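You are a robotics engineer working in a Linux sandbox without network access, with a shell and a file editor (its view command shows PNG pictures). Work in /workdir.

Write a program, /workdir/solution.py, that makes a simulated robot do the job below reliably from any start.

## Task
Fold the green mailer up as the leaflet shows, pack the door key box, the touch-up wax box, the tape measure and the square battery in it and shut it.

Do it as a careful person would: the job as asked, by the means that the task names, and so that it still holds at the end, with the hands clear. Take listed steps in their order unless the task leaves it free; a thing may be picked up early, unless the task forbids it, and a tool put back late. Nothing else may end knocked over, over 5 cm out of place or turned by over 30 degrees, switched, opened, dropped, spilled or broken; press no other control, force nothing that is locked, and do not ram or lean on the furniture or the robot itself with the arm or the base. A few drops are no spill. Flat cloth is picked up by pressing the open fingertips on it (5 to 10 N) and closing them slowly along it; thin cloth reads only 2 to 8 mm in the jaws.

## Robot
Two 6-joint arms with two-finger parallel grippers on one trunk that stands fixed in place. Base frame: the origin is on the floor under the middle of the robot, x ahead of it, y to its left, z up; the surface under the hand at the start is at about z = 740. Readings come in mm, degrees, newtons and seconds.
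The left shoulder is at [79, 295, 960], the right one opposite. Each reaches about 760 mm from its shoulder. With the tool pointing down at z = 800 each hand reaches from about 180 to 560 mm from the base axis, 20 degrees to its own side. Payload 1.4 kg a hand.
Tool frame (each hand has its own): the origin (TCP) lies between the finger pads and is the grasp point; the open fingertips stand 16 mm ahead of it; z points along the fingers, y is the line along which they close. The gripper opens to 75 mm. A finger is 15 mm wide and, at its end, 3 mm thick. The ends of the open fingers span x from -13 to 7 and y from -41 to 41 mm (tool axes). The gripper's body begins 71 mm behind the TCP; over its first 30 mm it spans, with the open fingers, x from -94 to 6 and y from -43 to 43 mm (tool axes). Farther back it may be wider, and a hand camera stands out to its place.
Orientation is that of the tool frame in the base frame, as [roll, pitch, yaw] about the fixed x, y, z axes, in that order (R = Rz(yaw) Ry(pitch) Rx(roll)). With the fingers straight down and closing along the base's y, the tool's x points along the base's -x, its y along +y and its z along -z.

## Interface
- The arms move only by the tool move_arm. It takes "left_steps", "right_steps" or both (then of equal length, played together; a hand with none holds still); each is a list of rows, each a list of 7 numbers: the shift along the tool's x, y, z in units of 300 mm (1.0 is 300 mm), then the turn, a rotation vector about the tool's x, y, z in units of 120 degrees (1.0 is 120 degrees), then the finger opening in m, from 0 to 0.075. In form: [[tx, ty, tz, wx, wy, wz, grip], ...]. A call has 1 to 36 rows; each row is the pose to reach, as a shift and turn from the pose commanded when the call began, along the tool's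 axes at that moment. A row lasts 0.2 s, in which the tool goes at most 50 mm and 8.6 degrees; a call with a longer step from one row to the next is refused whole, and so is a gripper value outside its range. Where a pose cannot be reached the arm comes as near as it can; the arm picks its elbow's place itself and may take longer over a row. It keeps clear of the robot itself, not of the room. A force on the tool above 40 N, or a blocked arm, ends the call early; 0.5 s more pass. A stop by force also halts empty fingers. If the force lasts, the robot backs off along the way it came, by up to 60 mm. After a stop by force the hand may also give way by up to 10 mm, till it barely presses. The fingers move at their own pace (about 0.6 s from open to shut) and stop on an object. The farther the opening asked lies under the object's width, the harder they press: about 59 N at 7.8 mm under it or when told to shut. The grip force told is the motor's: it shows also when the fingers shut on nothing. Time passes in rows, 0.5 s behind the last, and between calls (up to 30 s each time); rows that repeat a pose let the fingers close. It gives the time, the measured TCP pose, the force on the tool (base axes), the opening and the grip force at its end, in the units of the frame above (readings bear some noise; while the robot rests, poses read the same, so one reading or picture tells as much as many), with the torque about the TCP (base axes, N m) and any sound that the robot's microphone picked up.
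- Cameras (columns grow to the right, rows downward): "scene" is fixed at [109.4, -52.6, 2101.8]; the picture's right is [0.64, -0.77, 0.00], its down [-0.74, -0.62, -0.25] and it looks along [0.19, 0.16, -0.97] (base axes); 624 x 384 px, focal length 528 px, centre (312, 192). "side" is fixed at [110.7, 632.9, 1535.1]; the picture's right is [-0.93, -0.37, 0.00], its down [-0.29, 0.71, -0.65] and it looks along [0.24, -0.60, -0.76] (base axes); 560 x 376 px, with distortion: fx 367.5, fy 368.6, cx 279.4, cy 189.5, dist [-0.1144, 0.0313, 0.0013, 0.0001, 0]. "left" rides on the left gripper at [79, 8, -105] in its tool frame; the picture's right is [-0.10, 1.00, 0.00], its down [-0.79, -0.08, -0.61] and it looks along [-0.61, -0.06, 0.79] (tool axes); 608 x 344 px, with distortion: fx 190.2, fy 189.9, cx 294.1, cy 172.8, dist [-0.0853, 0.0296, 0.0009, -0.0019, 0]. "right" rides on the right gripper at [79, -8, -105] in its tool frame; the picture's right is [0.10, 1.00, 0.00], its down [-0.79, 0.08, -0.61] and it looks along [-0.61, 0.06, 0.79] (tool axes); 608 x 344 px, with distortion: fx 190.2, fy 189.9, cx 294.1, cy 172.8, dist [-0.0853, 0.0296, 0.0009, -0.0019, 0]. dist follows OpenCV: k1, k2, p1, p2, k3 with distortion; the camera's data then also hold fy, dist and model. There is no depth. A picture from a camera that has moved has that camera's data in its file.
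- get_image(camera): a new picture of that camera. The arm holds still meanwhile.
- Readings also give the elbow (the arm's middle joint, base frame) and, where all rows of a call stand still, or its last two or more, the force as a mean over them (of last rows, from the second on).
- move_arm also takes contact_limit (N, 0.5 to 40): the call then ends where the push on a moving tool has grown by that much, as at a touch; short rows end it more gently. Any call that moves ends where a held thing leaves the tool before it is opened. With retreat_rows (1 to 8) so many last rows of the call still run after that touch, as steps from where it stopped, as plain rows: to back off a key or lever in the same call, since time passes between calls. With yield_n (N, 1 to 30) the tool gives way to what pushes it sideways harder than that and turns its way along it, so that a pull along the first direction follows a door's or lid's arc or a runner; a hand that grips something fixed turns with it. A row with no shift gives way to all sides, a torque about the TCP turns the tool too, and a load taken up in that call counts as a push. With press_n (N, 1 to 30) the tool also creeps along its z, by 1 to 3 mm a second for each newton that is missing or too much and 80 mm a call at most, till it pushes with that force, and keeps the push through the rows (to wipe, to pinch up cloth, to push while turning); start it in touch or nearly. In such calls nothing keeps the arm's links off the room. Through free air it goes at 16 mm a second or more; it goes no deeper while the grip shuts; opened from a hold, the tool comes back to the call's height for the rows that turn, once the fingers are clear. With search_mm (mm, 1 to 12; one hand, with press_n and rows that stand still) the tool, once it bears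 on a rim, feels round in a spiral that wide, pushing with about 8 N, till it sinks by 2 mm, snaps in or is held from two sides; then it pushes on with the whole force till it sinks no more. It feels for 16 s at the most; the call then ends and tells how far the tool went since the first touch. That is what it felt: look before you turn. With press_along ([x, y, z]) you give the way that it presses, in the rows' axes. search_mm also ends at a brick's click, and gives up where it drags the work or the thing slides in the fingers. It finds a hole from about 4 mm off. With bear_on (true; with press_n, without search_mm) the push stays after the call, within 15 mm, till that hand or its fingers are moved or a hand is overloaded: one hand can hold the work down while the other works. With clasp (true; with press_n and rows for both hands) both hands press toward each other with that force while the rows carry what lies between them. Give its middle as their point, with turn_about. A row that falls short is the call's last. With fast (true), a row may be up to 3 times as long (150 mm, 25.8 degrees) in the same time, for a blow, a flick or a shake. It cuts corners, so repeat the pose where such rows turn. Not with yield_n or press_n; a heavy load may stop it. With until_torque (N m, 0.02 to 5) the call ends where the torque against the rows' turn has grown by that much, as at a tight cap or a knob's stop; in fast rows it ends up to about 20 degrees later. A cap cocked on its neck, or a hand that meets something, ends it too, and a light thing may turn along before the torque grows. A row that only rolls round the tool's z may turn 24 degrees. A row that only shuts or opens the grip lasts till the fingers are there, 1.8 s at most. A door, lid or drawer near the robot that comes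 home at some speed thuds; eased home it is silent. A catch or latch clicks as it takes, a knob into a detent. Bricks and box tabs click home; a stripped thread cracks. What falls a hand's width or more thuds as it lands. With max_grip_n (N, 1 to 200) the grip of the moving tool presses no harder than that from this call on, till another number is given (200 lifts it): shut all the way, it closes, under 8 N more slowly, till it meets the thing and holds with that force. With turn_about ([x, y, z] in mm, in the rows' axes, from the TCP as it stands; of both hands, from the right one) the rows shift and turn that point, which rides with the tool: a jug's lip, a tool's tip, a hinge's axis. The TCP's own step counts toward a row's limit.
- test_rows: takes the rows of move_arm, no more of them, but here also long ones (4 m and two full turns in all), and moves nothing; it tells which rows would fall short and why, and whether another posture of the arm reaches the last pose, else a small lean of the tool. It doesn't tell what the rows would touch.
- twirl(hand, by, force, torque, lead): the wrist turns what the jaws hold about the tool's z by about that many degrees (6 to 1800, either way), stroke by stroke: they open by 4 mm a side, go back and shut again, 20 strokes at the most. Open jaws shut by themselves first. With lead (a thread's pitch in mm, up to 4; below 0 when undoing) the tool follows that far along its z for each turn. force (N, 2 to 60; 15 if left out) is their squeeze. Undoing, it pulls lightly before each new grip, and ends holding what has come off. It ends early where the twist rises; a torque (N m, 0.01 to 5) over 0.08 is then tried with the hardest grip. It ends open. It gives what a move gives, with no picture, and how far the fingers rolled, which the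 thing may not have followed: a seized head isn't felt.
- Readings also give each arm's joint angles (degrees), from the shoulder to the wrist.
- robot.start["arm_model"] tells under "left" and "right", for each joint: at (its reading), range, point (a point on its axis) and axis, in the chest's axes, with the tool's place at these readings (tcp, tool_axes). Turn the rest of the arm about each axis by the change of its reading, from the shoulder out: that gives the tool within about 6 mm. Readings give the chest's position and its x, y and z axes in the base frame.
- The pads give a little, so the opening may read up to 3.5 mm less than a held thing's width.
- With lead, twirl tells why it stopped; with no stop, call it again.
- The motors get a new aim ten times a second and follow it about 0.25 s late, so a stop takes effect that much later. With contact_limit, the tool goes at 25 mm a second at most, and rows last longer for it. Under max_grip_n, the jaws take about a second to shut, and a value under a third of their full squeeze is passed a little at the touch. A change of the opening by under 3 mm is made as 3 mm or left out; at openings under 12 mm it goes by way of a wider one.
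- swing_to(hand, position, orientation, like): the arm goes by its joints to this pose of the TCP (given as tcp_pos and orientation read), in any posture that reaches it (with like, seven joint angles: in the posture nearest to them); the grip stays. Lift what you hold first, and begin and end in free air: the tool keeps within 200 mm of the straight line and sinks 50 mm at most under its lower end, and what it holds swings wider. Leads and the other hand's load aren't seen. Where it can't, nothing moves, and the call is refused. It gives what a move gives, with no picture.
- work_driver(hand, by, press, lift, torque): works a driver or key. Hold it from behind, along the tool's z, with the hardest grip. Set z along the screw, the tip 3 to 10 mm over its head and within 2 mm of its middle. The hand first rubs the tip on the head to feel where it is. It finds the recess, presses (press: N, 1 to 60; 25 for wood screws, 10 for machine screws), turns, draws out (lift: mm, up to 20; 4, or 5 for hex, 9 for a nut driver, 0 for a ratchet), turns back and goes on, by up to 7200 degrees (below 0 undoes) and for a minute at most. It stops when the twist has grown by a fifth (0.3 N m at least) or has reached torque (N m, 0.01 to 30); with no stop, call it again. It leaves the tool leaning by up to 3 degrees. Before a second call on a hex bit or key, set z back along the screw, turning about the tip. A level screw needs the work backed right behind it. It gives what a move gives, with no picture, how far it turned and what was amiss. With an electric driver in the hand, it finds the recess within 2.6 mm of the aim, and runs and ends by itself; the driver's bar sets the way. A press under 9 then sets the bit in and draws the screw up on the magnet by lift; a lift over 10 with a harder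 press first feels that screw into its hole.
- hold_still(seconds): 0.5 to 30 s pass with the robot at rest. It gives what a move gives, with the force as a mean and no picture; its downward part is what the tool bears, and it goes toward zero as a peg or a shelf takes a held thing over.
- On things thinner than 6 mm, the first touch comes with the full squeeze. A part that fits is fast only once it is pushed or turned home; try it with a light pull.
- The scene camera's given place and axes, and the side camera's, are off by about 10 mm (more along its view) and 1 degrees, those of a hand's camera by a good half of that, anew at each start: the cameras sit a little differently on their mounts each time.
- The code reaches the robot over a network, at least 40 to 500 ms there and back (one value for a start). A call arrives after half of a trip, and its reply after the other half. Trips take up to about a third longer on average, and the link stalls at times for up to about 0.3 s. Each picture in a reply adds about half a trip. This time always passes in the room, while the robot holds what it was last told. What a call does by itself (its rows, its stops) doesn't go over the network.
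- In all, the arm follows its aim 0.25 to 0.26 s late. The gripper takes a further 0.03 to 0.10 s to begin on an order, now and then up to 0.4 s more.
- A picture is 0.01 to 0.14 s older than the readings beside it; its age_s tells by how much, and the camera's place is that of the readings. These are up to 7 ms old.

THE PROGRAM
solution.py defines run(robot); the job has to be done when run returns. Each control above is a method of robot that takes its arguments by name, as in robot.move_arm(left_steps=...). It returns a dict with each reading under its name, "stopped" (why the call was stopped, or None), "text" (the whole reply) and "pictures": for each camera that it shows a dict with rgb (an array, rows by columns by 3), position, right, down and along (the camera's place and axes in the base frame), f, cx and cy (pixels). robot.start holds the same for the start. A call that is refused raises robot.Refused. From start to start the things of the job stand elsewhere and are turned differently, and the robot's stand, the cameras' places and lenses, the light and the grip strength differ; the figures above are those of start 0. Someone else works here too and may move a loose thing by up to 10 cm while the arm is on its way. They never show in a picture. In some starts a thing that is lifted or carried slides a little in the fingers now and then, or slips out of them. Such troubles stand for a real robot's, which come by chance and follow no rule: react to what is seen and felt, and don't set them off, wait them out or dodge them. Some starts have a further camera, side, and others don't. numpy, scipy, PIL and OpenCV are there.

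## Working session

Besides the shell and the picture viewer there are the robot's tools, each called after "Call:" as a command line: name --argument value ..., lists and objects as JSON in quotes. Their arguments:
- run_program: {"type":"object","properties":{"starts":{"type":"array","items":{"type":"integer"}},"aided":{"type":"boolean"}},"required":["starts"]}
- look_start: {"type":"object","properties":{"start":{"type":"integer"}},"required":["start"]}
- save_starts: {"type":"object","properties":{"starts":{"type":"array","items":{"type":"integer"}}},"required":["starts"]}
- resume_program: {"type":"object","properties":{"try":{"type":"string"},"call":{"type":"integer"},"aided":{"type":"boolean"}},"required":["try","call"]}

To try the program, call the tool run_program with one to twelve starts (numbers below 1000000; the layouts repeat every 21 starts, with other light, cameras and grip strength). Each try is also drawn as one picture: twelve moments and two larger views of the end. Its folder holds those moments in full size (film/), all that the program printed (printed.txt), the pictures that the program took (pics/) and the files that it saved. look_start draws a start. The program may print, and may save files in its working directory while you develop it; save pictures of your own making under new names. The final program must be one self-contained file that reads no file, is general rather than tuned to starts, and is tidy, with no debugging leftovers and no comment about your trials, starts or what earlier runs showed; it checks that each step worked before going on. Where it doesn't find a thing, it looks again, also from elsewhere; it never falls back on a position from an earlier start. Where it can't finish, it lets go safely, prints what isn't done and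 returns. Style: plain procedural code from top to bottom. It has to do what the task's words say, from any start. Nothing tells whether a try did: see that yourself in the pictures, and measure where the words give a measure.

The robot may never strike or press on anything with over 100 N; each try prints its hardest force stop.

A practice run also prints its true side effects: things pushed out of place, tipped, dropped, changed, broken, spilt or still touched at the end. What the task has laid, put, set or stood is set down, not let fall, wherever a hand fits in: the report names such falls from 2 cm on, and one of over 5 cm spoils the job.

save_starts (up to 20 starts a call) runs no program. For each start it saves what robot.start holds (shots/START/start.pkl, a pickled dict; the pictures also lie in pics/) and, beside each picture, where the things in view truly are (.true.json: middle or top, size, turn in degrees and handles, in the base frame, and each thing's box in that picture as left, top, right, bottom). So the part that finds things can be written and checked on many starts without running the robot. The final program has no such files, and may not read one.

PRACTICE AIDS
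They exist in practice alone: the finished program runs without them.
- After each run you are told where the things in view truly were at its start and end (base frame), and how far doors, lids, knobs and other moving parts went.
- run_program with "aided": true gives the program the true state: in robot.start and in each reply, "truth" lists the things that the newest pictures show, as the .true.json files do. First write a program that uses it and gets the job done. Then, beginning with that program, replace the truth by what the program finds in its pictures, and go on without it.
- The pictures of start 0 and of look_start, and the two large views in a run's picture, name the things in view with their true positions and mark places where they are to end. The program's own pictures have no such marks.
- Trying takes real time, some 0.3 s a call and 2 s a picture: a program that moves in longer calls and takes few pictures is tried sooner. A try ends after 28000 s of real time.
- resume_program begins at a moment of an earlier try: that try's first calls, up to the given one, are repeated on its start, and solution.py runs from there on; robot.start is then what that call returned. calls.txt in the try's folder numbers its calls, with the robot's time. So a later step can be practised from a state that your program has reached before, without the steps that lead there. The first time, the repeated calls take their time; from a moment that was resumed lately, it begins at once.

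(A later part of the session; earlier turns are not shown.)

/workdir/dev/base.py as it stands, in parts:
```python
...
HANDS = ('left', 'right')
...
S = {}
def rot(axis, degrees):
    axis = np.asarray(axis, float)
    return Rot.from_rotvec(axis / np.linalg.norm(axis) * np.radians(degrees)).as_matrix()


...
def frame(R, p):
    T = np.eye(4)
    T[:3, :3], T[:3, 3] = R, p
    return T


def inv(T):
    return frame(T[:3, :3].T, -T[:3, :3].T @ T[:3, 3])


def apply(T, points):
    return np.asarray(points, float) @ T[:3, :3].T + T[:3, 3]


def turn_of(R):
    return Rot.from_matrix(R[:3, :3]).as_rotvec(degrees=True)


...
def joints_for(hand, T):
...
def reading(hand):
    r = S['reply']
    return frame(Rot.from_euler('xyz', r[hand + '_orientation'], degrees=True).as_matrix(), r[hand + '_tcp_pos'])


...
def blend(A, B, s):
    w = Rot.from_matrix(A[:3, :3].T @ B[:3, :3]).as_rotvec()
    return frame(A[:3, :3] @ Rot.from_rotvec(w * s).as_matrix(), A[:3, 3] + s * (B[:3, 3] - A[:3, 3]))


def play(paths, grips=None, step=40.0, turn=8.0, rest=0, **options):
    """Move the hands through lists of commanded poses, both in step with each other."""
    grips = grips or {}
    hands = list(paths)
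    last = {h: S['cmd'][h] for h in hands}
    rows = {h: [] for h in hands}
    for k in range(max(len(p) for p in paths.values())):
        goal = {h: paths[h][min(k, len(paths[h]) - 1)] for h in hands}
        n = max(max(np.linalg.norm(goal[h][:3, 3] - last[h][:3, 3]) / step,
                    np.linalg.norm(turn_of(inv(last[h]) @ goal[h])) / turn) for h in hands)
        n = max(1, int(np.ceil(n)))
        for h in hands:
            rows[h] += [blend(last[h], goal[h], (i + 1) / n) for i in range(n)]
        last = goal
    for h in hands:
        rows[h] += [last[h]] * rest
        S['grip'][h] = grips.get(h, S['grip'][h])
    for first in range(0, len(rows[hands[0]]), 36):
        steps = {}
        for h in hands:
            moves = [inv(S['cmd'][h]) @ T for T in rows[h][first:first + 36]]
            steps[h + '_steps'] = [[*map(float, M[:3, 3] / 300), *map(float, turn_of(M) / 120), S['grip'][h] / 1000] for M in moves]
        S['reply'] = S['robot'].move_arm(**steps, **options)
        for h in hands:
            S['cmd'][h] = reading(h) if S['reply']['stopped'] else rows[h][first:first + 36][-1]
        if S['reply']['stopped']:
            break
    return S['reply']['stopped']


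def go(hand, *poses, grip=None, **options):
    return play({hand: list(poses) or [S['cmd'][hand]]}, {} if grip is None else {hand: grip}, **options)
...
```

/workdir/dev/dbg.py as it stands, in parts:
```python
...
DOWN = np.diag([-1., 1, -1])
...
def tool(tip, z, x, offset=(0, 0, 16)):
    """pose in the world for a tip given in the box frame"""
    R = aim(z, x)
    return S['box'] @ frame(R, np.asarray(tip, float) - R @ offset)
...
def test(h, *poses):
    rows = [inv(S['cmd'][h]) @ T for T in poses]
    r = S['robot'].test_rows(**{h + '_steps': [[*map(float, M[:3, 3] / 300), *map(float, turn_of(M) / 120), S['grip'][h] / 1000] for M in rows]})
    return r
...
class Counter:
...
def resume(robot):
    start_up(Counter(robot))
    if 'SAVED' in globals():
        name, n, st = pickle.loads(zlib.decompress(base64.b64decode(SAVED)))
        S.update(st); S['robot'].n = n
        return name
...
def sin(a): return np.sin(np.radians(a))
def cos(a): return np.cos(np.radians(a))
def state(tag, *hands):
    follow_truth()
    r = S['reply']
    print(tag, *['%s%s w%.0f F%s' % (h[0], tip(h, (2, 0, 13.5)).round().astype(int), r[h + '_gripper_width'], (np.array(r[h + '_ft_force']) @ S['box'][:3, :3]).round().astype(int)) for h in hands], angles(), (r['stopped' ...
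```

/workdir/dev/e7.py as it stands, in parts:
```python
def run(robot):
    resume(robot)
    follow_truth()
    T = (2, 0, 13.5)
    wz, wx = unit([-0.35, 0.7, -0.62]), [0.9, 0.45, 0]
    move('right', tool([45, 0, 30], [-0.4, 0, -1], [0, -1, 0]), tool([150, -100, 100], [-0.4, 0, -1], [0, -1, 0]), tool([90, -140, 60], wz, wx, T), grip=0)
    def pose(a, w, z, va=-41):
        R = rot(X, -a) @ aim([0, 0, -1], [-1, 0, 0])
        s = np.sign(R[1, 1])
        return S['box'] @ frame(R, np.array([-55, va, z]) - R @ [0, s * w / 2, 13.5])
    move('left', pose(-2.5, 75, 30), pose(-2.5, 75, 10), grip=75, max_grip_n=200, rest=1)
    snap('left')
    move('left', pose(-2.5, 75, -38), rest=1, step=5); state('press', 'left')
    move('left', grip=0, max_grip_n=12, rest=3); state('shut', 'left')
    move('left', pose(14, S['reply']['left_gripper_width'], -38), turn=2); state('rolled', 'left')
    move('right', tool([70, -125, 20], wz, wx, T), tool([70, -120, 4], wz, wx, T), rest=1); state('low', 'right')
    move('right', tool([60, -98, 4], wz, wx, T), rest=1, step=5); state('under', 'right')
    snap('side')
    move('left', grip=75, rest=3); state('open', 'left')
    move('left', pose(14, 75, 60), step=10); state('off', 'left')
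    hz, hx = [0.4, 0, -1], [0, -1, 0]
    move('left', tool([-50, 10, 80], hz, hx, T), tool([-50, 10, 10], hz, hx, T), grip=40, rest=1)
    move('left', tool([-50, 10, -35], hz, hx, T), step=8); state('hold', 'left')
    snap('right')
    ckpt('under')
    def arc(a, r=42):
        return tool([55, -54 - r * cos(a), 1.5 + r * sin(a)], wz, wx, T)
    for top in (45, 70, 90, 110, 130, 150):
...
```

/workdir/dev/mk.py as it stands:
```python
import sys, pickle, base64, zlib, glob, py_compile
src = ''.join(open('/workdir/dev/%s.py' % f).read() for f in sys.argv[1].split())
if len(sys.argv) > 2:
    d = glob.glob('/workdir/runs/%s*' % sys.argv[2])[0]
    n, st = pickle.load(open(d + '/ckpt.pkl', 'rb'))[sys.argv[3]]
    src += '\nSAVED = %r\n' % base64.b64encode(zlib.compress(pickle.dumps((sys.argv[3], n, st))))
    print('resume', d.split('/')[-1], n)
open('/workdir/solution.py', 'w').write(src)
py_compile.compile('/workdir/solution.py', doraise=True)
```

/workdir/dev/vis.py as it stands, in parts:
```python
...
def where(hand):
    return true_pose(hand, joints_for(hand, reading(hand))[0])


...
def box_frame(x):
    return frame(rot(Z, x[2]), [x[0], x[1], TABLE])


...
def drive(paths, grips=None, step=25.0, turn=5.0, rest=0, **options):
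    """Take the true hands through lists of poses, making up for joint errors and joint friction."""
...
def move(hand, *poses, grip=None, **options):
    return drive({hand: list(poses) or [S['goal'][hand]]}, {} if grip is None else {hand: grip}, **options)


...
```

View /workdir/tmp/m.png

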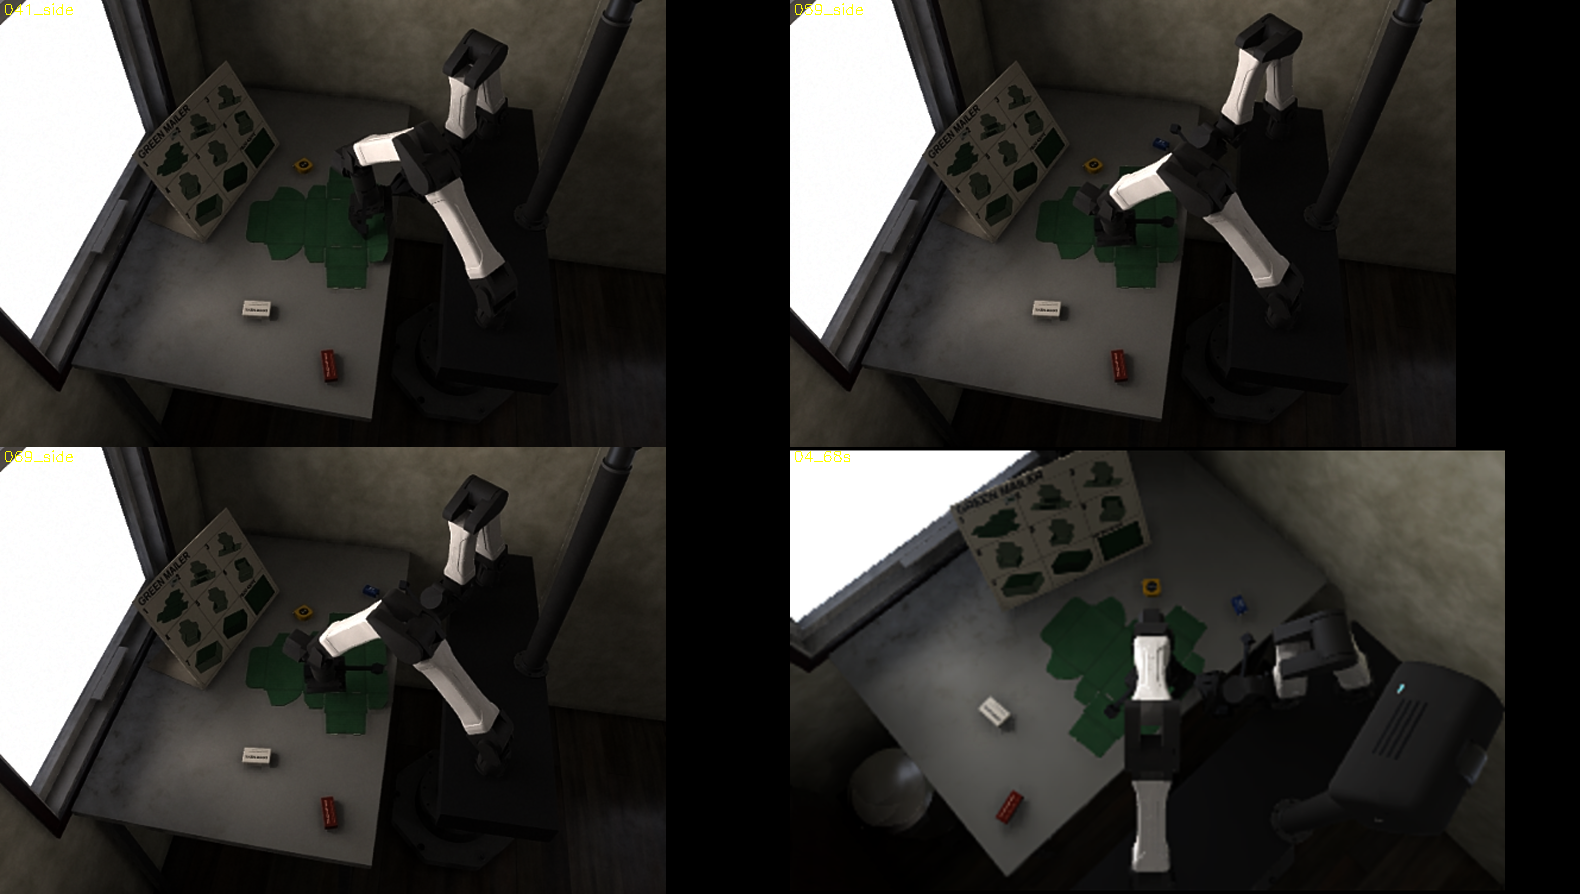

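```bash
cd /workdir; cat > dev/e8.py <<'EOF'

def run(robot):
    resume(robot)
    rng = np.random.default_rng(1)
    drive({'left': [frame(DOWN, [300, 400, 950])], 'right': [frame(DOWN, [380, -200, 900])]})
    out = []
    def rand(h, lo, hi, lean):
        s = 1 if h == 'left' else -1
        while True:
            p = rng.uniform(lo, hi) * [1, s, 1]
            a = rng.uniform(0, 360); l = rng.uniform(0, lean)
            T = frame(rot([cos(a), sin(a), 0], l) @ rot(Z, rng.uniform(0, 360)) @ DOWN, p)
            if joints_for(h, T)[1] > 3: return T
    for i in range(500):
        T = rand('right', [200, -100, 745], [450, 450, 830], 70)
        out.append(('body', T, None, test('right', T)['text']))
    drive({'left': [frame(DOWN, [400, 150, 900])], 'right': [frame(DOWN, [400, -150, 900])]})
    for i in range(700):
        L = rand('left', [380, -30, 745], [520, 110, 830], 50)
        R = rand('right', [380, -30, 745], [520, 110, 830], 50)
        k = {}
        for h, T in (('left', L), ('right', R)):
            M = inv(S['cmd'][h]) @ T
            k[h + '_steps'] = [[*map(float, M[:3, 3] / 300), *map(float, turn_of(M) / 120), 0.075]]
        try:
            out.append(('pair', R, L, S['robot'].test_rows(**k)['text']))
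        except robot.Refused as e:
            out.append(('pair', R, L, 'REFUSED ' + str(e)))
    pickle.dump(out, open('tests.pkl', 'wb'))
EOF
python3 dev/mk.py "base cam model vis dbg e8"
```

```text
(no output)
```

Call:
run_program --starts '[13]'

```text
start 13: the program ran to its end; ended at 213 s after 1202 calls; force stops 0; side effects: none; picture: runs/015_start13/film.png
truly, at the start (base frame, mm): green mailer middle [422.0, -1.0, 741.0], turned -81.0 degrees; door key box middle [590.0, 307.0, 748.0], turned 7.0 degrees; green mailer inside top [426.0, -1.0, 743.0], turned -81.0 degrees; touch-up wax box middle [395.0, 419.0, 748.0], turned -72.0 degrees; tape measure middle [575.0, -184.0, 748.0], turned 52.0 degrees; square battery middle [389.0, -312.0, 748.0], turned 158.0 degrees; green mailer right front ear middle [358.0, -121.0, 741.0], turned to -0.0 degrees (shut 90.0, open 0.0); green mailer right wall top middle [445.0, -150.0, 741.0], turned to 0.0 degrees (shut 90.0, open 0.0); green mailer right outer wall middle [440.0, -118.0, 741.0], turned to -0.0 degrees (shut 90.0, open 0.0); green mailer right inner wall middle [450.0, -181.0, 741.0], turned to 0.0 degrees (shut 90.0, open 0.0); green mailer front wall middle [341.0, -14.0, 741.0], turned to 0.0 degrees (shut 90.0, open 0.0); green mailer right back ear middle [519.0, -97.0, 741.0], turned to 0.0 degrees (shut 90.0, open 0.0); green mailer back wall middle [505.0, 11.0, 741.0], turned to -0.0 degrees (shut 90.0, open 0.0); green mailer right lid wing middle [600.0, -74.0, 741.0], turned to 0.0 degrees (shut 90.0, open 0.0); green mailer left front ear middle [325.0, 94.0, 741.0], turned to -0.0 degrees (shut 90.0, open 0.0); green mailer left outer wall middle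 [405.0, 115.0, 741.0], turned to -0.0 degrees (shut 90.0, open 0.0)
truly, at the end (base frame, mm): green mailer middle [422.0, -1.0, 741.0], turned -81.0 degrees; door key box middle [590.0, 307.0, 748.0], turned 7.0 degrees; green mailer inside top [426.0, -1.0, 743.0], turned -81.0 degrees; touch-up wax box middle [395.0, 419.0, 748.0], turned -72.0 degrees; tape measure middle [575.0, -184.0, 748.0], turned 52.0 degrees; square battery middle [389.0, -312.0, 748.0], turned 158.0 degrees; green mailer left wall top middle [400.0, 147.0, 741.0], turned to 0.0 degrees (shut 90.0, open 0.0); green mailer left inner wall middle [395.0, 178.0, 741.0], turned to 0.0 degrees (shut 90.0, open 0.0); green mailer left outer wall middle [405.0, 115.0, 741.0], turned to -0.0 degrees (shut 90.0, open 0.0); green mailer right wall top middle [445.0, -150.0, 741.0], turned to 0.0 degrees (shut 90.0, open 0.0); green mailer right outer wall middle [440.0, -118.0, 741.0], turned to -0.0 degrees (shut 90.0, open 0.0); green mailer right front ear middle [358.0, -121.0, 741.0], turned to -0.0 degrees (shut 90.0, open 0.0); green mailer right inner wall middle [450.0, -181.0, 741.0], turned to 0.0 degrees (shut 90.0, open 0.0); green mailer left back ear middle [487.0, 118.0, 741.0], turned to 0.0 degrees (shut 90.0, open 0.0); green mailer left front ear middle [325.0, 94.0, 741.0], turned to -0.0 degrees (shut 90.0, open 0.0); green mailer right back ear middle [519.0, -97.0, 741.0], turned to 0.0 degrees (shut 90.0, open 0.0)
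truly, parts that move: green mailer right front ear turns from 90 (shut) to 0 (open) degrees: -0 at the start, -0 to -0 on the way, -0 at the end; green mailer right wall top turns from 90 (shut) to 0 (open) degrees: 0 at the start, 0 to 0 on the way, 0 at the end; green mailer right outer wall turns from 90 (shut) to 0 (open) degrees: -0 at the start, -0 to -0 on the way, -0 at the end; green mailer right inner wall turns from 90 (shut) to 0 (open) degrees: 0 at the start, 0 to 0 on the way, 0 at the end; green mailer front wall turns from 90 (shut) to 0 (open) degrees: 0 at the start, 0 to 0 on the way, 0 at the end; green mailer right back ear turns from 90 (shut) to 0 (open) degrees: 0 at the start, 0 to 0 on the way, 0 at the end; green mailer back wall turns from 90 (shut) to 0 (open) degrees: -0 at the start, -0 to -0 on the way, -0 at the end; green mailer right lid wing turns from 90 (shut) to 0 (open) degrees: 0 at the start, 0 to 0 on the way, 0 at the end
```

```bash
cd /workdir; python3 - <<'EOF'
import pickle,re,collections
o=pickle.load(open('runs/015_start13/tests.pkl','rb'))
c=collections.Counter((k,re.sub(r'[-\d.]+','#',t)[:330]) for k,_,_,t in o)
for k,v in c.most_common(14): print(v,k)
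EOF
```

```text
428 ('body', 'every row is in reach')
350 ('pair', 'every row is in reach')
148 ('pair', 'left hand would fall short: row # (row #: the arm would meet the other arm; short by # mm and # degrees; another posture of the arm reaches the last pose)\nright hand would fall short: row # (row #: the arm would meet the other arm; short by # mm and # degrees; another posture of the arm reaches the last pose)')
86 ('pair', 'left hand would fall short: row # (row #: the arm would meet the other arm; short by # mm and # degrees; no clear posture reaches the last pose from here; it does with the tool turned by [#, #, #] degrees about the base axes)\nright hand would fall short: row # (row #: the arm would meet the other arm; short by # mm and # degrees')
62 ('pair', 'left hand would fall short: row # (row #: the arm would meet the other arm; short by # mm and # degrees; another posture of the arm reaches the last pose)\nright hand would fall short: row # (row #: the arm would meet the other arm; short by # mm and # degrees; no clear posture reaches the last pose from here; it does with the to')
51 ('body', "right hand would fall short: row # (row #: the arm would meet the robot's body; short by # mm and # degrees; no clear posture reaches the last pose from here; it does with the tool turned by [#, #, #] degrees about the base axes)")
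18 ('pair', 'left hand would fall short: row # (row #: the arm would meet the other arm; short by # mm and # degrees; another posture of the arm reaches the last pose)')
16 ('pair', 'right hand would fall short: row # (row #: the arm would meet the other arm; short by # mm and # degrees; another posture of the arm reaches the last pose)')
12 ('body', "right hand would fall short: row # (row #: the arm would meet the robot's body; short by # mm and # degrees; no clear posture reaches the last pose from here)")
10 ('pair', 'right hand would fall short: row # (row #: the arm would meet the other arm; short by # mm and # degrees; no clear posture reaches the last pose from here; it does with the tool turned by [#, #, #] degrees about the base axes)')
5 ('pair', 'left hand would fall short: row # (row #: the arm would meet the other arm; short by # mm and # degrees; no clear posture reaches the last pose from here; it does with the tool turned by [#, #, #] degrees about the base axes)')
3 ('body', "right hand would fall short: row # (row #: the arm would meet the robot's body; short by # mm and # degrees; another posture of the arm reaches the last pose)")
3 ('body', 'right hand would fall short: row # (row #: joint # at its end (# is at the shoulder); short by # mm and # degrees; no clear posture reaches the last pose from here)')
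2 ('body', 'right hand would fall short: row # (row #: joint # at its end (# is at the shoulder); short by # mm and # degrees; no clear posture reaches the last pose from here; it does with the tool turned by [#, #, #] degrees about the base axes)')
```

```bash
cd /workdir; cat > dev/clear.py <<'EOF'
def arm_points(hand, T):
    side = 1 if hand == 'left' else -1
    q, m = joints_for(hand, T)
    A = rot(Z, -side * q[0]); base = np.array([60, 300 * side, 960.])
    upper, fore, wrist = rot(Y, q[1]), rot(Y, q[1] + q[2] - 90), rot(Y, q[1] + q[2] + q[3] - 90)
    el = A @ (20 * X + upper @ [0, 0, 264.0]) + base
    j5 = el + A @ fore @ [245, 0, 60]
    w = j5 + A @ wrist @ [74, 0, 0]
    up = A @ wrist @ Z
    return dict(elbow=el, fore=(el + A @ fore @ [150, 0, 60]), j5=j5, w=w, wup=w + 40 * up, roll=apply(T, [-44, 0, -125]), body=apply(T, [-44, 0, -90]),
                b1=apply(T, [-10, 30, -80]), b2=apply(T, [-10, -30, -80]), b3=apply(T, [-80, 30, -80]), b4=apply(T, [-80, -30, -80]),
                cam=apply(T, [79, 8 * side, -112]), stalk=apply(T, [30, 4 * side, -115]),
                f1=apply(T, [-10, 45, -35]), f2=apply(T, [-10, -45, -35]), t1=apply(T, [0, 39, 5]), t2=apply(T, [0, -39, 5])), m
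EOF
cat > tmp/fitclear.py <<'EOF'
import pickle,re
exec(open('dev/base.py').read()); exec(open('dev/clear.py').read())
from scipy.optimize import minimize
o=pickle.load(open('runs/015_start13/tests.pkl','rb'))
names=list(arm_points('right',o[0][1])[0]); 
grp=[n.rstrip('1234') for n in names]; G=sorted(set(grp),key=grp.index); gi=np.array([G.index(g) for g in grp])
P=lambda h,T: np.array(list(arm_points(h,T)[0].values()))
B=[(P('right',T),'body' in t) for k,T,_,t in o if k=='body']
PB=np.array([b[0] for b in B]); yB=np.array([b[1] for b in B])
Q=[(np.linalg.norm(P('right',R)[:,None]-P('left',L)[None],axis=2),'other arm' in t) for k,R,L,t in o if k=='pair']
D=np.array([q[0] for q in Q]); yQ=np.array([q[1] for q in Q])
r0=np.array([45,35,40,40,35,40,45,20,30,15,18,8.])
def gaps(x):
    r=x[:len(G)][gi]; xf,zt,zb=x[len(G):len(G)+3]
    dx=np.maximum(PB[...,0]-xf,0); dz=np.maximum(np.maximum(PB[...,2]-zt,zb-PB[...,2]),0)
    return (np.hypot(dx,dz)-r).min(1),(D-r[:,None]-r[None]).min((1,2))
def loss(x):
    a,b=gaps(x)
    return np.logaddexp(0,np.where(yB,a,-a)/4).sum()+np.logaddexp(0,np.where(yQ,b,-b)/4).sum()+(((x[:len(G)]-r0)/10)**2).sum()
x=minimize(loss,np.r_[r0,170,890,850],method='Powell').x
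a,b=gaps(x)
print(dict(zip(G,x.round())),x[len(G):].round())
print('body wrong',((a<0)!=yB).sum(),np.sort(a[(a<0)!=yB]).round()); print('pair wrong',((b<0)!=yQ).sum(),np.sort(b[(b<0)!=yQ]).round())
EOF
python3 tmp/fitclear.py
```

```text
{'elbow': np.float64(45.0), 'fore': np.float64(37.0), 'j5': np.float64(23.0), 'w': np.float64(32.0), 'wup': np.float64(43.0), 'roll': np.float64(10.0), 'body': np.float64(15.0), 'b': np.float64(14.0), 'cam': np.float64(17.0), 'stalk': np.float64(10.0), 'f': np.float64(8.0), 't': np.float64(4.0)} [171. 849. 794.]
body wrong 18 [-35. -33. -23. -22. -16. -14.  -2.  -2.   1.   2.   2.   3.   3.   5.
   5.   7.   8.  15.]
pair wrong 121 [-61. -50. -49. -47. -47. -45. -44. -37. -37. -37. -35. -35. -33. -28.
 -27. -27. -25. -21. -21. -20. -20. -18. -16. -16. -16. -15. -14. -13.
 -12. -12. -11. -11. -11. -10. -10. -10.  -9.  -9.  -9.  -8.  -8.  -8.
  -8.  -8.  -7.  -7.  -6.  -5.  -5.  -5.  -4.  -4.  -4.  -4.  -3.  -3.
  -3.  -2.  -2.  -2.  -1.  -1.  -1.  -1.  -0.  -0.  -0.  -0.   0.   0.
   1.   1.   1.   1.   2.   2.   2.   2.   2.   2.   2.   4.   4.   4.
   4.   5.   5.   6.   6.   6.   7.   8.   8.   9.  10.  10.  11.  12.
  13.  13.  14.  17.  18.  19.  19.  19.  20.  22.  23.  24.  27.  29.
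  29.  31.  32.  32.  34.  36.  54.  56.  68.]
```

```bash
cd /workdir; python3 -c "import torch" 2>&1 | tail -1; python3 -c "import jax" 2>&1 | tail -1; cat > tmp/fitclear.py <<'EOF'
import pickle,re
exec(open('dev/base.py').read())
from scipy.optimize import minimize
DOWN = np.diag([-1., 1, -1])
o=pickle.load(open('runs/015_start13/tests.pkl','rb'))
def links(hand,T):
    side = 1 if hand == 'left' else -1
    q, m = joints_for(hand, T)
    A = rot(Z, -side * q[0]); base = np.array([60, 300 * side, 960.])
    upper, fore, wrist = rot(Y, q[1]), rot(Y, q[1] + q[2] - 90), rot(Y, q[1] + q[2] + q[3] - 90)
    el = A @ (20 * X + upper @ [0, 0, 264.0]) + base
    j5 = el + A @ fore @ [245, 0, 60]
    w = j5 + A @ wrist @ [74, 0, 0]
    return np.array([T, frame(A@wrist@rot(Z, side * (q[4] - 90)), w), frame(A@wrist, j5), frame(A@fore, j5)])
sp=[(0,[79,0,-112],25),(0,[35,0,-115],12),(0,[-44,0,-90],32),(0,[-44,0,-120],32),(0,[-10,28,-80],18),(0,[-10,-28,-80],18),(0,[-78,28,-80],18),(0,[-78,-28,-80],18),
    (0,[-8,46,-35],14),(0,[-8,-46,-35],14),(0,[-2,39,3],8),(0,[-2,-39,3],8),(0,[-50,40,-50],14),(0,[-50,-40,-50],14),
    (1,[0,0,0],33),(2,[74,0,45],33),(2,[0,0,0],36),(2,[35,0,30],25),(3,[-60,0,0],30),(3,[-120,0,0],30),(3,[-180,0,0],30)]
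li=np.array([s[0] for s in sp]); p0=np.array([s[1] for s in sp],float); r0=np.array([s[2] for s in sp],float); n=len(sp)
ss=[.4,.55,.7,.8,.9,1]
path=lambda h,A,T: np.array([links(h,blend(A,T,s)) for s in ss])[:,li]
FB=np.array([path('right',frame(DOWN,[380,-200,900]),T) for k,T,_,t in o if k=='body']); yB=np.array(['body' in t for k,T,_,t in o if k=='body'])
FR=np.array([path('right',frame(DOWN,[400,-150,900]),R) for k,R,L,t in o if k=='pair']); FL=np.array([path('left',frame(DOWN,[400,150,900]),L) for k,R,L,t in o if k=='pair']); yQ=np.array(['other arm' in t for k,R,L,t in o if k=='pair'])
pos=lambda F,p: np.einsum('nskij,kj->nski',F[...,:3,:3],p)+F[...,:3,3]
def f(x,tau,out=False):
    p=x[:3*n].reshape(n,3); r=x[3*n:4*n]; xf,zt,zb=x[4*n:]
    g=np.zeros_like(x); gp=g[:3*n].reshape(n,3); gr=g[3*n:4*n]
    P=pos(FB,p); dx=np.maximum(P[...,0]-xf,0); d1=np.maximum(P[...,2]-zt,0); d2=np.maximum(zb-P[...,2],0); d=np.hypot(dx,d1+d2)+1e-6
    a=(d-r).reshape(len(P),-1); k=a.argmin(1); i=np.arange(len(P)); s,k=k//n,k%n; a=a.min(1)
    sg=np.where(yB,1,-1); L=np.logaddexp(0,sg*a/tau); w=sg/tau/(1+np.exp(-sg*a/tau))/(1+L/3); loss=3*np.log1p(L/3).sum()
    nn=np.stack([dx[i,s,k],0*i,(d1-d2)[i,s,k]],1)/d[i,s,k][:,None]
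    np.add.at(gp,k,w[:,None]*np.einsum('nij,ni->nj',FB[i,s,k,:3,:3],nn)); np.add.at(gr,k,-w)
    g[-3]-=(w*nn[:,0]).sum(); g[-2]-=(w*np.maximum(nn[:,2],0)).sum(); g[-1]-=(w*np.minimum(nn[:,2],0)).sum()
    PR,PL=pos(FR,p),pos(FL,p); V=PR[:,:,:,None]-PL[:,:,None]; D=np.linalg.norm(V,axis=-1); b=(D-r[:,None]-r[None]).reshape(len(PR),-1)
    i=np.arange(len(PR)); s,k,l=np.unravel_index(b.argmin(1),D.shape[1:]); b=b.min(1)
    sg=np.where(yQ,1,-1); L=np.logaddexp(0,sg*b/tau); w=sg/tau/(1+np.exp(-sg*b/tau))/(1+L/3); loss+=3*np.log1p(L/3).sum()
    nn=V[i,s,k,l]/D[i,s,k,l][:,None]
    np.add.at(gp,k,w[:,None]*np.einsum('nij,ni->nj',FR[i,s,k,:3,:3],nn)); np.add.at(gp,l,-w[:,None]*np.einsum('nij,ni->nj',FL[i,s,l,:3,:3],nn)); np.add.at(gr,k,-w); np.add.at(gr,l,-w)
    if out: return a,b
    e=(x-x0)/sig; return loss+.5*(e**2).sum(), g+e/sig
x0=np.r_[p0.ravel(),r0,170,880,800]; sig=np.r_[np.tile([7,3,7],n),[7]*n,30,30,40]
x=x0.copy(); m=0*x; v=0*x
for it in range(260):
    l,g=f(x,max(2.5,8-it/30)); m=.8*m+.2*g; v=.95*v+.05*g*g; x-=(1.0 if it<180 else .3)*m/(np.sqrt(v)+1e-3)
a,b=f(x,2,True)
for k in range(n): print(li[k],x[3*k:3*k+3].round(),x[3*n+k].round())
print(x[4*n:].round())
print('body wrong',((a<0)!=yB).sum(),np.sort(a[(a<0)!=yB]).round()); print('pair wrong',((b<0)!=yQ).sum(),np.sort(b[(b<0)!=yQ]).round())
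pickle.dump((li,x),open('tmp/spheres.pkl','wb'))
EOF
time python3 tmp/fitclear.py
```

```text
ModuleNotFoundError: No module named 'torch'
ModuleNotFoundError: No module named 'jax'
0 [  85.   -3. -118.] 7.0
0 [  31.    0. -121.] 6.0
0 [-41.  -0. -91.] 17.0
0 [ -46.    1. -110.] 17.0
0 [-14.  28. -83.] 11.0
0 [ -4. -29. -75.] 12.0
0 [-81.  34. -79.] 11.0
0 [-88. -33. -91.] 6.0
0 [-10.  47. -29.] 9.0
0 [ -9. -48. -37.] 3.0
0 [ 2. 40. -2.] 9.0
0 [ -1. -38.   4.] -1.0
0 [-56.  39. -61.] 8.0
0 [-45. -40. -51.] 6.0
1 [ 9. -4. -1.] 20.0
2 [77.  5. 83.] 29.0
2 [ 9.  2. -7.] 29.0
2 [37. -0. 29.] 12.0
3 [-62.   0.   4.] 26.0
3 [-120.    0.    0.] 29.0
3 [-180.   -0.    0.] 29.0
[171. 864. 779.]
body wrong 12 [-29. -29. -29. -20. -17.  -2.  -1.  -1.  -0.   1.   4.   5.]
pair wrong 64 [-52. -49. -40. -38. -35. -33. -32. -29. -29. -28. -28. -27. -26. -23.
 -23. -23. -23. -21. -21. -21. -21. -19. -18. -17. -17. -16. -13. -11.
 -11.  -9.  -6.  -6.  -5.  -4.  -3.  -3.  -3.  -3.  -2.  -1.  -1.  -1.
  -1.  -0.   0.   1.   1.   1.   2.   2.   2.   3.   4.   5.   5.   6.
   7.   8.   8.   9.  11.  11.  14.  21.]
real	0m29.867s
user	0m25.115s
sys	0m4.908s
```

```bash
cd /workdir; cat > dev/clear.py <<'EOF'

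SPH = [(0, [82, 0, -116], 16), (0, [31, 0, -120], 10), (0, [-42, 0, -91], 25), (0, [-45, 0, -115], 25), (0, [-9, 28, -80], 16), (0, [-9, -28, -80], 16), (0, [-82, 30, -83], 15), (0, [-82, -30, -83], 15),
       (0, [-9, 47, -33], 10), (0, [-9, -47, -33], 10), (0, [0, 39, 2], 6), (0, [0, -39, 2], 6), (0, [-50, 40, -55], 11), (0, [-50, -40, -55], 11),
       (1, [5, 0, 0], 28), (2, [77, 0, 83], 33), (2, [75, 0, 40], 28), (2, [7, 0, -5], 33), (2, [37, 0, 29], 18), (3, [-62, 0, 4], 29), (3, [-120, 0, 0], 30), (3, [-180, 0, 0], 30)]
SPH_R = np.array([s[2] for s in SPH], float)
def spheres(hand, T, w=75):
    side = 1 if hand == 'left' else -1
    q, m = joints_for(hand, T)
    A = rot(Z, -side * q[0]); base = np.array([60, 300 * side, 960.])
    upper, fore, wrist = rot(Y, q[1]), rot(Y, q[1] + q[2] - 90), rot(Y, q[1] + q[2] + q[3] - 90)
    j5 = A @ (20 * X + upper @ [0, 0, 264.0]) + base + A @ fore @ [245, 0, 60]
    L = [T, frame(A @ wrist @ rot(Z, side * (q[4] - 90)), j5 + A @ wrist @ [74, 0, 0]), frame(A @ wrist, j5), frame(A @ fore, j5)]
    return np.array([apply(L[l], np.array(p, float) - (Y * np.sign(p[1]) * (75 - w) / 2 if 8 <= i < 14 else 0)) for i, (l, p, r) in enumerate(SPH)]), m
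def body_gap(P):
    return (np.hypot(np.maximum(P[:, 0] - 171, 0), np.maximum(np.maximum(P[:, 2] - 864, 779 - P[:, 2]), 0)) - SPH_R).min()
def pair_gap(P, Q):
    return (np.linalg.norm(P[:, None] - Q[None], axis=2) - SPH_R[:, None] - SPH_R).min()
def gaps(L, R, wl=75, wr=75):
    (P, a), (Q, b) = spheres('left', L, wl), spheres('right', R, wr)
    return 'margin %.0f %.0f body %.0f %.0f pair %.0f' % (a, b, body_gap(P), body_gap(Q), pair_gap(P, Q))
EOF
python3 - <<'EOF'
for f in 'base cam model vis dbg clear'.split(): exec(open('/workdir/dev/%s.py'%f).read())
S['box']=box_frame([422,-1,-81]); T=(2,0,13.5)
L=tool([-57,-78,10],rot(X,-14)@[0,0,-1],[-1,0,0],T)
for wz in ([-0.35,.7,-.62],[-.5,.38,-.78],[-.4,.45,-.8],[-.3,.45,-.8]):
  for wx in ([1,0,0],[-1,0,0],[1,.5,0],[0,1,0]):
    print(wz,wx,gaps(L,tool([70,-120,4],wz,wx,T),62,0))
EOF
```

```text
[-0.35, 0.7, -0.62] [1, 0, 0] margin 32 13 body 129 -15 pair 76
[-0.35, 0.7, -0.62] [-1, 0, 0] margin 32 -2 body 129 -14 pair 91
[-0.35, 0.7, -0.62] [1, 0.5, 0] margin 32 11 body 129 -23 pair 80
[-0.35, 0.7, -0.62] [0, 1, 0] margin 32 -12 body 129 -31 pair 96
[-0.5, 0.38, -0.78] [1, 0, 0] margin 32 20 body 129 44 pair 40
[-0.5, 0.38, -0.78] [-1, 0, 0] margin 32 18 body 129 56 pair 81
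[-0.5, 0.38, -0.78] [1, 0.5, 0] margin 32 17 body 129 22 pair 62
[-0.5, 0.38, -0.78] [0, 1, 0] margin 32 -23 body 129 16 pair 75
[-0.4, 0.45, -0.8] [1, 0, 0] margin 32 21 body 129 38 pair 41
[-0.4, 0.45, -0.8] [-1, 0, 0] margin 32 15 body 129 47 pair 76
[-0.4, 0.45, -0.8] [1, 0.5, 0] margin 32 17 body 129 17 pair 58
[-0.4, 0.45, -0.8] [0, 1, 0] margin 32 -21 body 129 7 pair 75
[-0.3, 0.45, -0.8] [1, 0, 0] margin 32 24 body 129 38 pair 39
[-0.3, 0.45, -0.8] [-1, 0, 0] margin 32 12 body 129 51 pair 69
[-0.3, 0.45, -0.8] [1, 0.5, 0] margin 32 21 body 129 17 pair 53
[-0.3, 0.45, -0.8] [0, 1, 0] margin 32 -20 body 129 2 pair 72
```

```bash
cd /workdir; sed -i 's/wz, wx = unit(\[-0.35, 0.7, -0.62\]), \[0.9, 0.45, 0\]/wz, wx = unit([-0.3, 0.5, -0.8]), [1, 0.15, 0]/; s/tool(\[60, -98, 4\]/tool([65, -92, 5]/; s/tool(\[70, -120, 4\]/tool([70, -120, 5]/' dev/e7.py; python3 dev/mk.py "base cam model vis dbg e7" 009 held
```

```text
resume 009_start13 21
```

Call:
resume_program --try "009_start13" --call 21 --aided true

```text
start 13: the program ran to its end; ended at 121 s after 29 calls; force stops 1, the hardest at 40 N; side effects: welcome box is still touched; welcome box front is still touched; picture: runs/016_start13/film.png
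truly, at the start (base frame, mm): green mailer middle [422.0, -1.0, 741.0], turned -81.0 degrees; door key box middle [590.0, 307.0, 748.0], turned 7.0 degrees; green mailer inside top [426.0, -1.0, 743.0], turned -81.0 degrees; touch-up wax box middle [395.0, 419.0, 748.0], turned -72.0 degrees; tape measure middle [575.0, -184.0, 748.0], turned 52.0 degrees; square battery middle [389.0, -312.0, 748.0], turned 158.0 degrees; green mailer right front ear middle [358.0, -121.0, 741.0], turned to -0.0 degrees (shut 90.0, open 0.0); green mailer right wall top middle [445.0, -150.0, 741.0], turned to 0.0 degrees (shut 90.0, open 0.0); green mailer right outer wall middle [440.0, -118.0, 741.0], turned to -0.0 degrees (shut 90.0, open 0.0); green mailer right inner wall middle [450.0, -181.0, 741.0], turned to 0.0 degrees (shut 90.0, open 0.0); green mailer front wall middle [341.0, -14.0, 741.0], turned to 0.0 degrees (shut 90.0, open 0.0); green mailer right back ear middle [519.0, -97.0, 741.0], turned to 0.0 degrees (shut 90.0, open 0.0); green mailer back wall middle [505.0, 11.0, 741.0], turned to -0.0 degrees (shut 90.0, open 0.0); green mailer right lid wing middle [600.0, -74.0, 741.0], turned to 0.0 degrees (shut 90.0, open 0.0); green mailer left front ear middle [325.0, 94.0, 741.0], turned to -0.0 degrees (shut 90.0, open 0.0); green mailer left outer wall middle [405.0, 115.0, 741.0], turned to -0.0 degrees (shut 90.0, open 0.0)
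truly, at the end (base frame, mm): green mailer middle [433.0, -1.0, 741.0], turned -79.0 degrees; door key box middle [590.0, 307.0, 748.0], turned 7.0 degrees; green mailer inside top [437.0, -1.0, 743.0], turned -79.0 degrees; touch-up wax box middle [395.0, 419.0, 748.0], turned -72.0 degrees; tape measure middle [575.0, -184.0, 748.0], turned 52.0 degrees; square battery middle [389.0, -312.0, 748.0], turned 158.0 degrees; green mailer right front ear middle [374.0, -124.0, 742.0], turned to 0.0 degrees (shut 90.0, open 0.0); green mailer front wall middle [352.0, -17.0, 741.0], turned to 0.0 degrees (shut 90.0, open 0.0); green mailer left outer wall middle [411.0, 114.0, 742.0], turned to 0.0 degrees (shut 90.0, open 0.0); green mailer back wall middle [515.0, 15.0, 741.0], turned to 0.0 degrees (shut 90.0, open 0.0); green mailer left back ear middle [492.0, 121.0, 742.0], turned to 0.0 degrees (shut 90.0, open 0.0); green mailer left wall top middle [404.0, 146.0, 742.0], turned to -0.0 degrees (shut 90.0, open 0.0); green mailer left front ear middle [332.0, 89.0, 741.0], turned to 0.0 degrees (shut 90.0, open 0.0); green mailer right outer wall middle [456.0, -117.0, 742.0], turned to 0.2 degrees (shut 90.0, open 0.0); green mailer left inner wall middle [398.0, 177.0, 742.0], turned to -0.0 degrees (shut 90.0, open 0.0); green mailer right wall top middle [462.0, -148.0, 742.0], turned to -0.0 degrees (shut 90.0, open 0.0)
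truly, parts that move: green mailer right front ear turns from 90 (shut) to 0 (open) degrees: -0 at the start, -0 to -0 on the way, 0 at the end; green mailer right wall top turns from 90 (shut) to 0 (open) degrees: 0 at the start, 0 to 0 on the way, -0 at the end; green mailer right outer wall turns from 90 (shut) to 0 (open) degrees: -0 at the start, -0 to 0.2 on the way, 0.2 at the end; green mailer right inner wall turns from 90 (shut) to 0 (open) degrees: 0 at the start, 0 to 0 on the way, -0 at the end; green mailer front wall turns from 90 (shut) to 0 (open) degrees: 0 at the start, 0 to 18.2 on the way, 0 at the end; green mailer right back ear turns from 90 (shut) to 0 (open) degrees: 0 at the start, 0 to 0 on the way, 0 at the end; green mailer back wall turns from 90 (shut) to 0 (open) degrees: -0 at the start, -0 to -0 on the way, 0 at the end; green mailer right lid wing turns from 90 (shut) to 0 (open) degrees: 0 at the start, 0 to 0 on the way, 0 at the end
press l[-57 -78   1] w75 F[-4 -2 25] box[422.0, -1.0, 741.0] y-81.0 t0   
shut l[-58 -78   1] w67 F[ 0  0 24] box[420.0, -2.0, 741.0] y-81.0 t0   
rolled l[-59 -76  10] w64 F[-3 -7 18] box[420.0, -2.0, 741.0] y-81.0 t0 FW=18   
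low r[  74 -123    5] w0 F[0 0 0] box[421.0, -2.0, 741.0] y-81.0 t0 FW=4 stopped in row 4 (right hand): the force on the tool passed   
under r[  70 -117    2] w0 F[  3 -19  20] box[426.0, 1.0, 742.0] y-80.0 t0 FW=3   
open l[-56 -90  14] w75 F[5 3 3] box[428.0, 1.0, 742.0] y-81.0 t0 FW=3   
off l[-51 -85  74] w75 F[ 0  1 -3] box[428.0, 1.0, 742.0] y-81.0 t0 FW=3   (SHORT he arm can: row 7 (row 7: the arm would meet the other arm; short by 10.0 mm and 0.0 degrees)
right_tcp_pos: [316.0, -88.0, 757.2]
right_orientation: [-148.2, 10.0, -64.2]
right_ft_force: [-16.9, -5.1)
hold l[-46   1  10] w39 F[-9 -8 20] box[428.0, 1.0, 741.0] y-81.0 t0 FW=3   
CKPT under 35
at 45 r[ 50 -91  27] w0 F[-3 -2 -3] box[432.0, 0.0, 741.0] y-79.0 t0 FW=3   
back r[  62 -101    4] w0 F[ 2 -4 10] box[432.0, 0.0, 741.0] y-79.0 t0   
at 70 r[ 54 -74  34] w0 F[ 1 -3  1] box[433.0, 0.0, 741.0] y-79.0 t0 FW=3   
back r[  60 -101    5] w0 F[2 0 6] box[433.0, 0.0, 741.0] y-79.0 t0   
at 90 r[ 55 -56  40] w0 F[ 1 -5  1] box[433.0, 0.0, 741.0] y-79.0 t0 FW=3   
back r[  59 -102    5] w0 F[ 0 -1  6] box[433.0, 0.0, 741.0] y-79.0 t0   
at 110 r[ 56 -43  36] w0 F[ 2 -5  2] box[433.0, 0.0, 741.0] y-79.0 t0 FW=3   
back r[  59 -101    5] w0 F[1 0 5] box[433.0, -1.0, 741.0] y-79.0 t0   
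at 130 r[ 55 -28  31] w0 F[ 2 -4  3] box[433.0, -1.0, 741.0] y-79.0 t0 FW=3   
back r[  60 -100    5] w0 F[1 1 5] box[433.0, -1.0, 741.0] y-79.0 t0   
at 150 r[ 55 -23  17] w0 F[ 1 -5  3] box[433.0, -1.0, 741.0] y-79.0 t0 FW=3   
back r[  60 -101    5] w0 F[2 0 6] box[433.0, -1.0, 741.0] y-79.0 t0   
later box[433.0, -1.0, 741.0] y-79.0 t0
```

```bash
cd /workdir; ls runs/016_start13/pics | grep png; python3 - <<'EOF'
import cv2,glob,numpy as np
f=sorted(glob.glob('/workdir/runs/016_start13/pics/*.png'))
a=cv2.imread(f[1])[80:280,220:440]; b=cv2.imread(f[2])
g=lambda x:(255*(x/255.)**0.5).astype(np.uint8)
a=cv2.resize(g(a),None,fx=3.44,fy=3.44,interpolation=cv2.INTER_CUBIC); b=cv2.resize(g(b),None,fx=2,fy=2,interpolation=cv2.INTER_CUBIC)
cv2.imwrite('/workdir/tmp/m.png',np.hstack([a[:688],b[:688,200:1100]]))
EOF
```

```text
033_left.png
041_side.png
048_right.png
059_side.png
069_side.png
```

View /workdir/tmp/m.png

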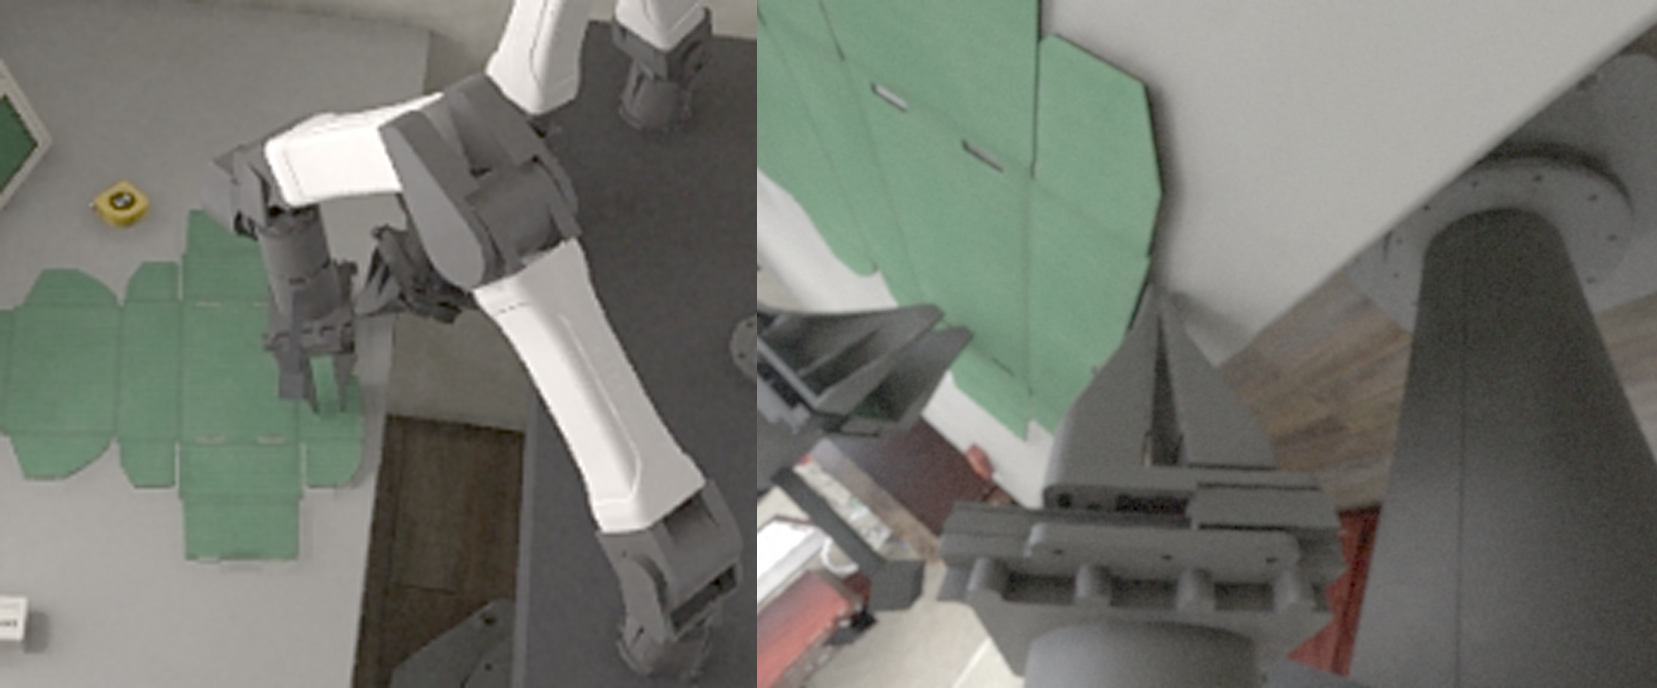

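```bash
cd /workdir; python3 - <<'EOF'
s=open('dev/e7.py').read()
s=s.replace("move('right', tool([70, -125, 20], wz, wx, T), tool([70, -120, 5], wz, wx, T), rest=1)","move('right', tool([70, -120, 7], wz, wx, T), step=5, rest=1)")
s=s.replace("tool([90, -140, 60], wz, wx, T), grip=0)","tool([90, -140, 60], wz, wx, T), tool([75, -135, 25], wz, wx, T), grip=0)")
s=s.replace("tool([65, -92, 5]","tool([65, -92, 7]")
s=s.replace("    move('left', pose(14, 75, 60), step=10); state('off', 'left')","    move('left', pose(14, 75, 30), step=10); state('off', 'left')")
open('dev/e7.py','w').write(s)
s=open('dev/base.py').read()
s=s.replace("""        for h in hands:
            S['cmd'][h] = reading(h) if S['reply']['stopped'] else rows[h][first:first + 36][-1]
        if S['reply']['stopped']:
            break
""","""        if S['reply']['stopped']:
            S['cmd'] = {h: reading(h) for h in HANDS}
            break
        for h in hands:
            S['cmd'][h] = rows[h][first:first + 36][-1]
""")
open('dev/base.py','w').write(s)
EOF
python3 dev/mk.py "base cam model vis dbg e7" 009 held; grep -n "stopped" runs/016_start13/calls.txt | cut -c1-400
```

```text
resume 009_start13 21
```

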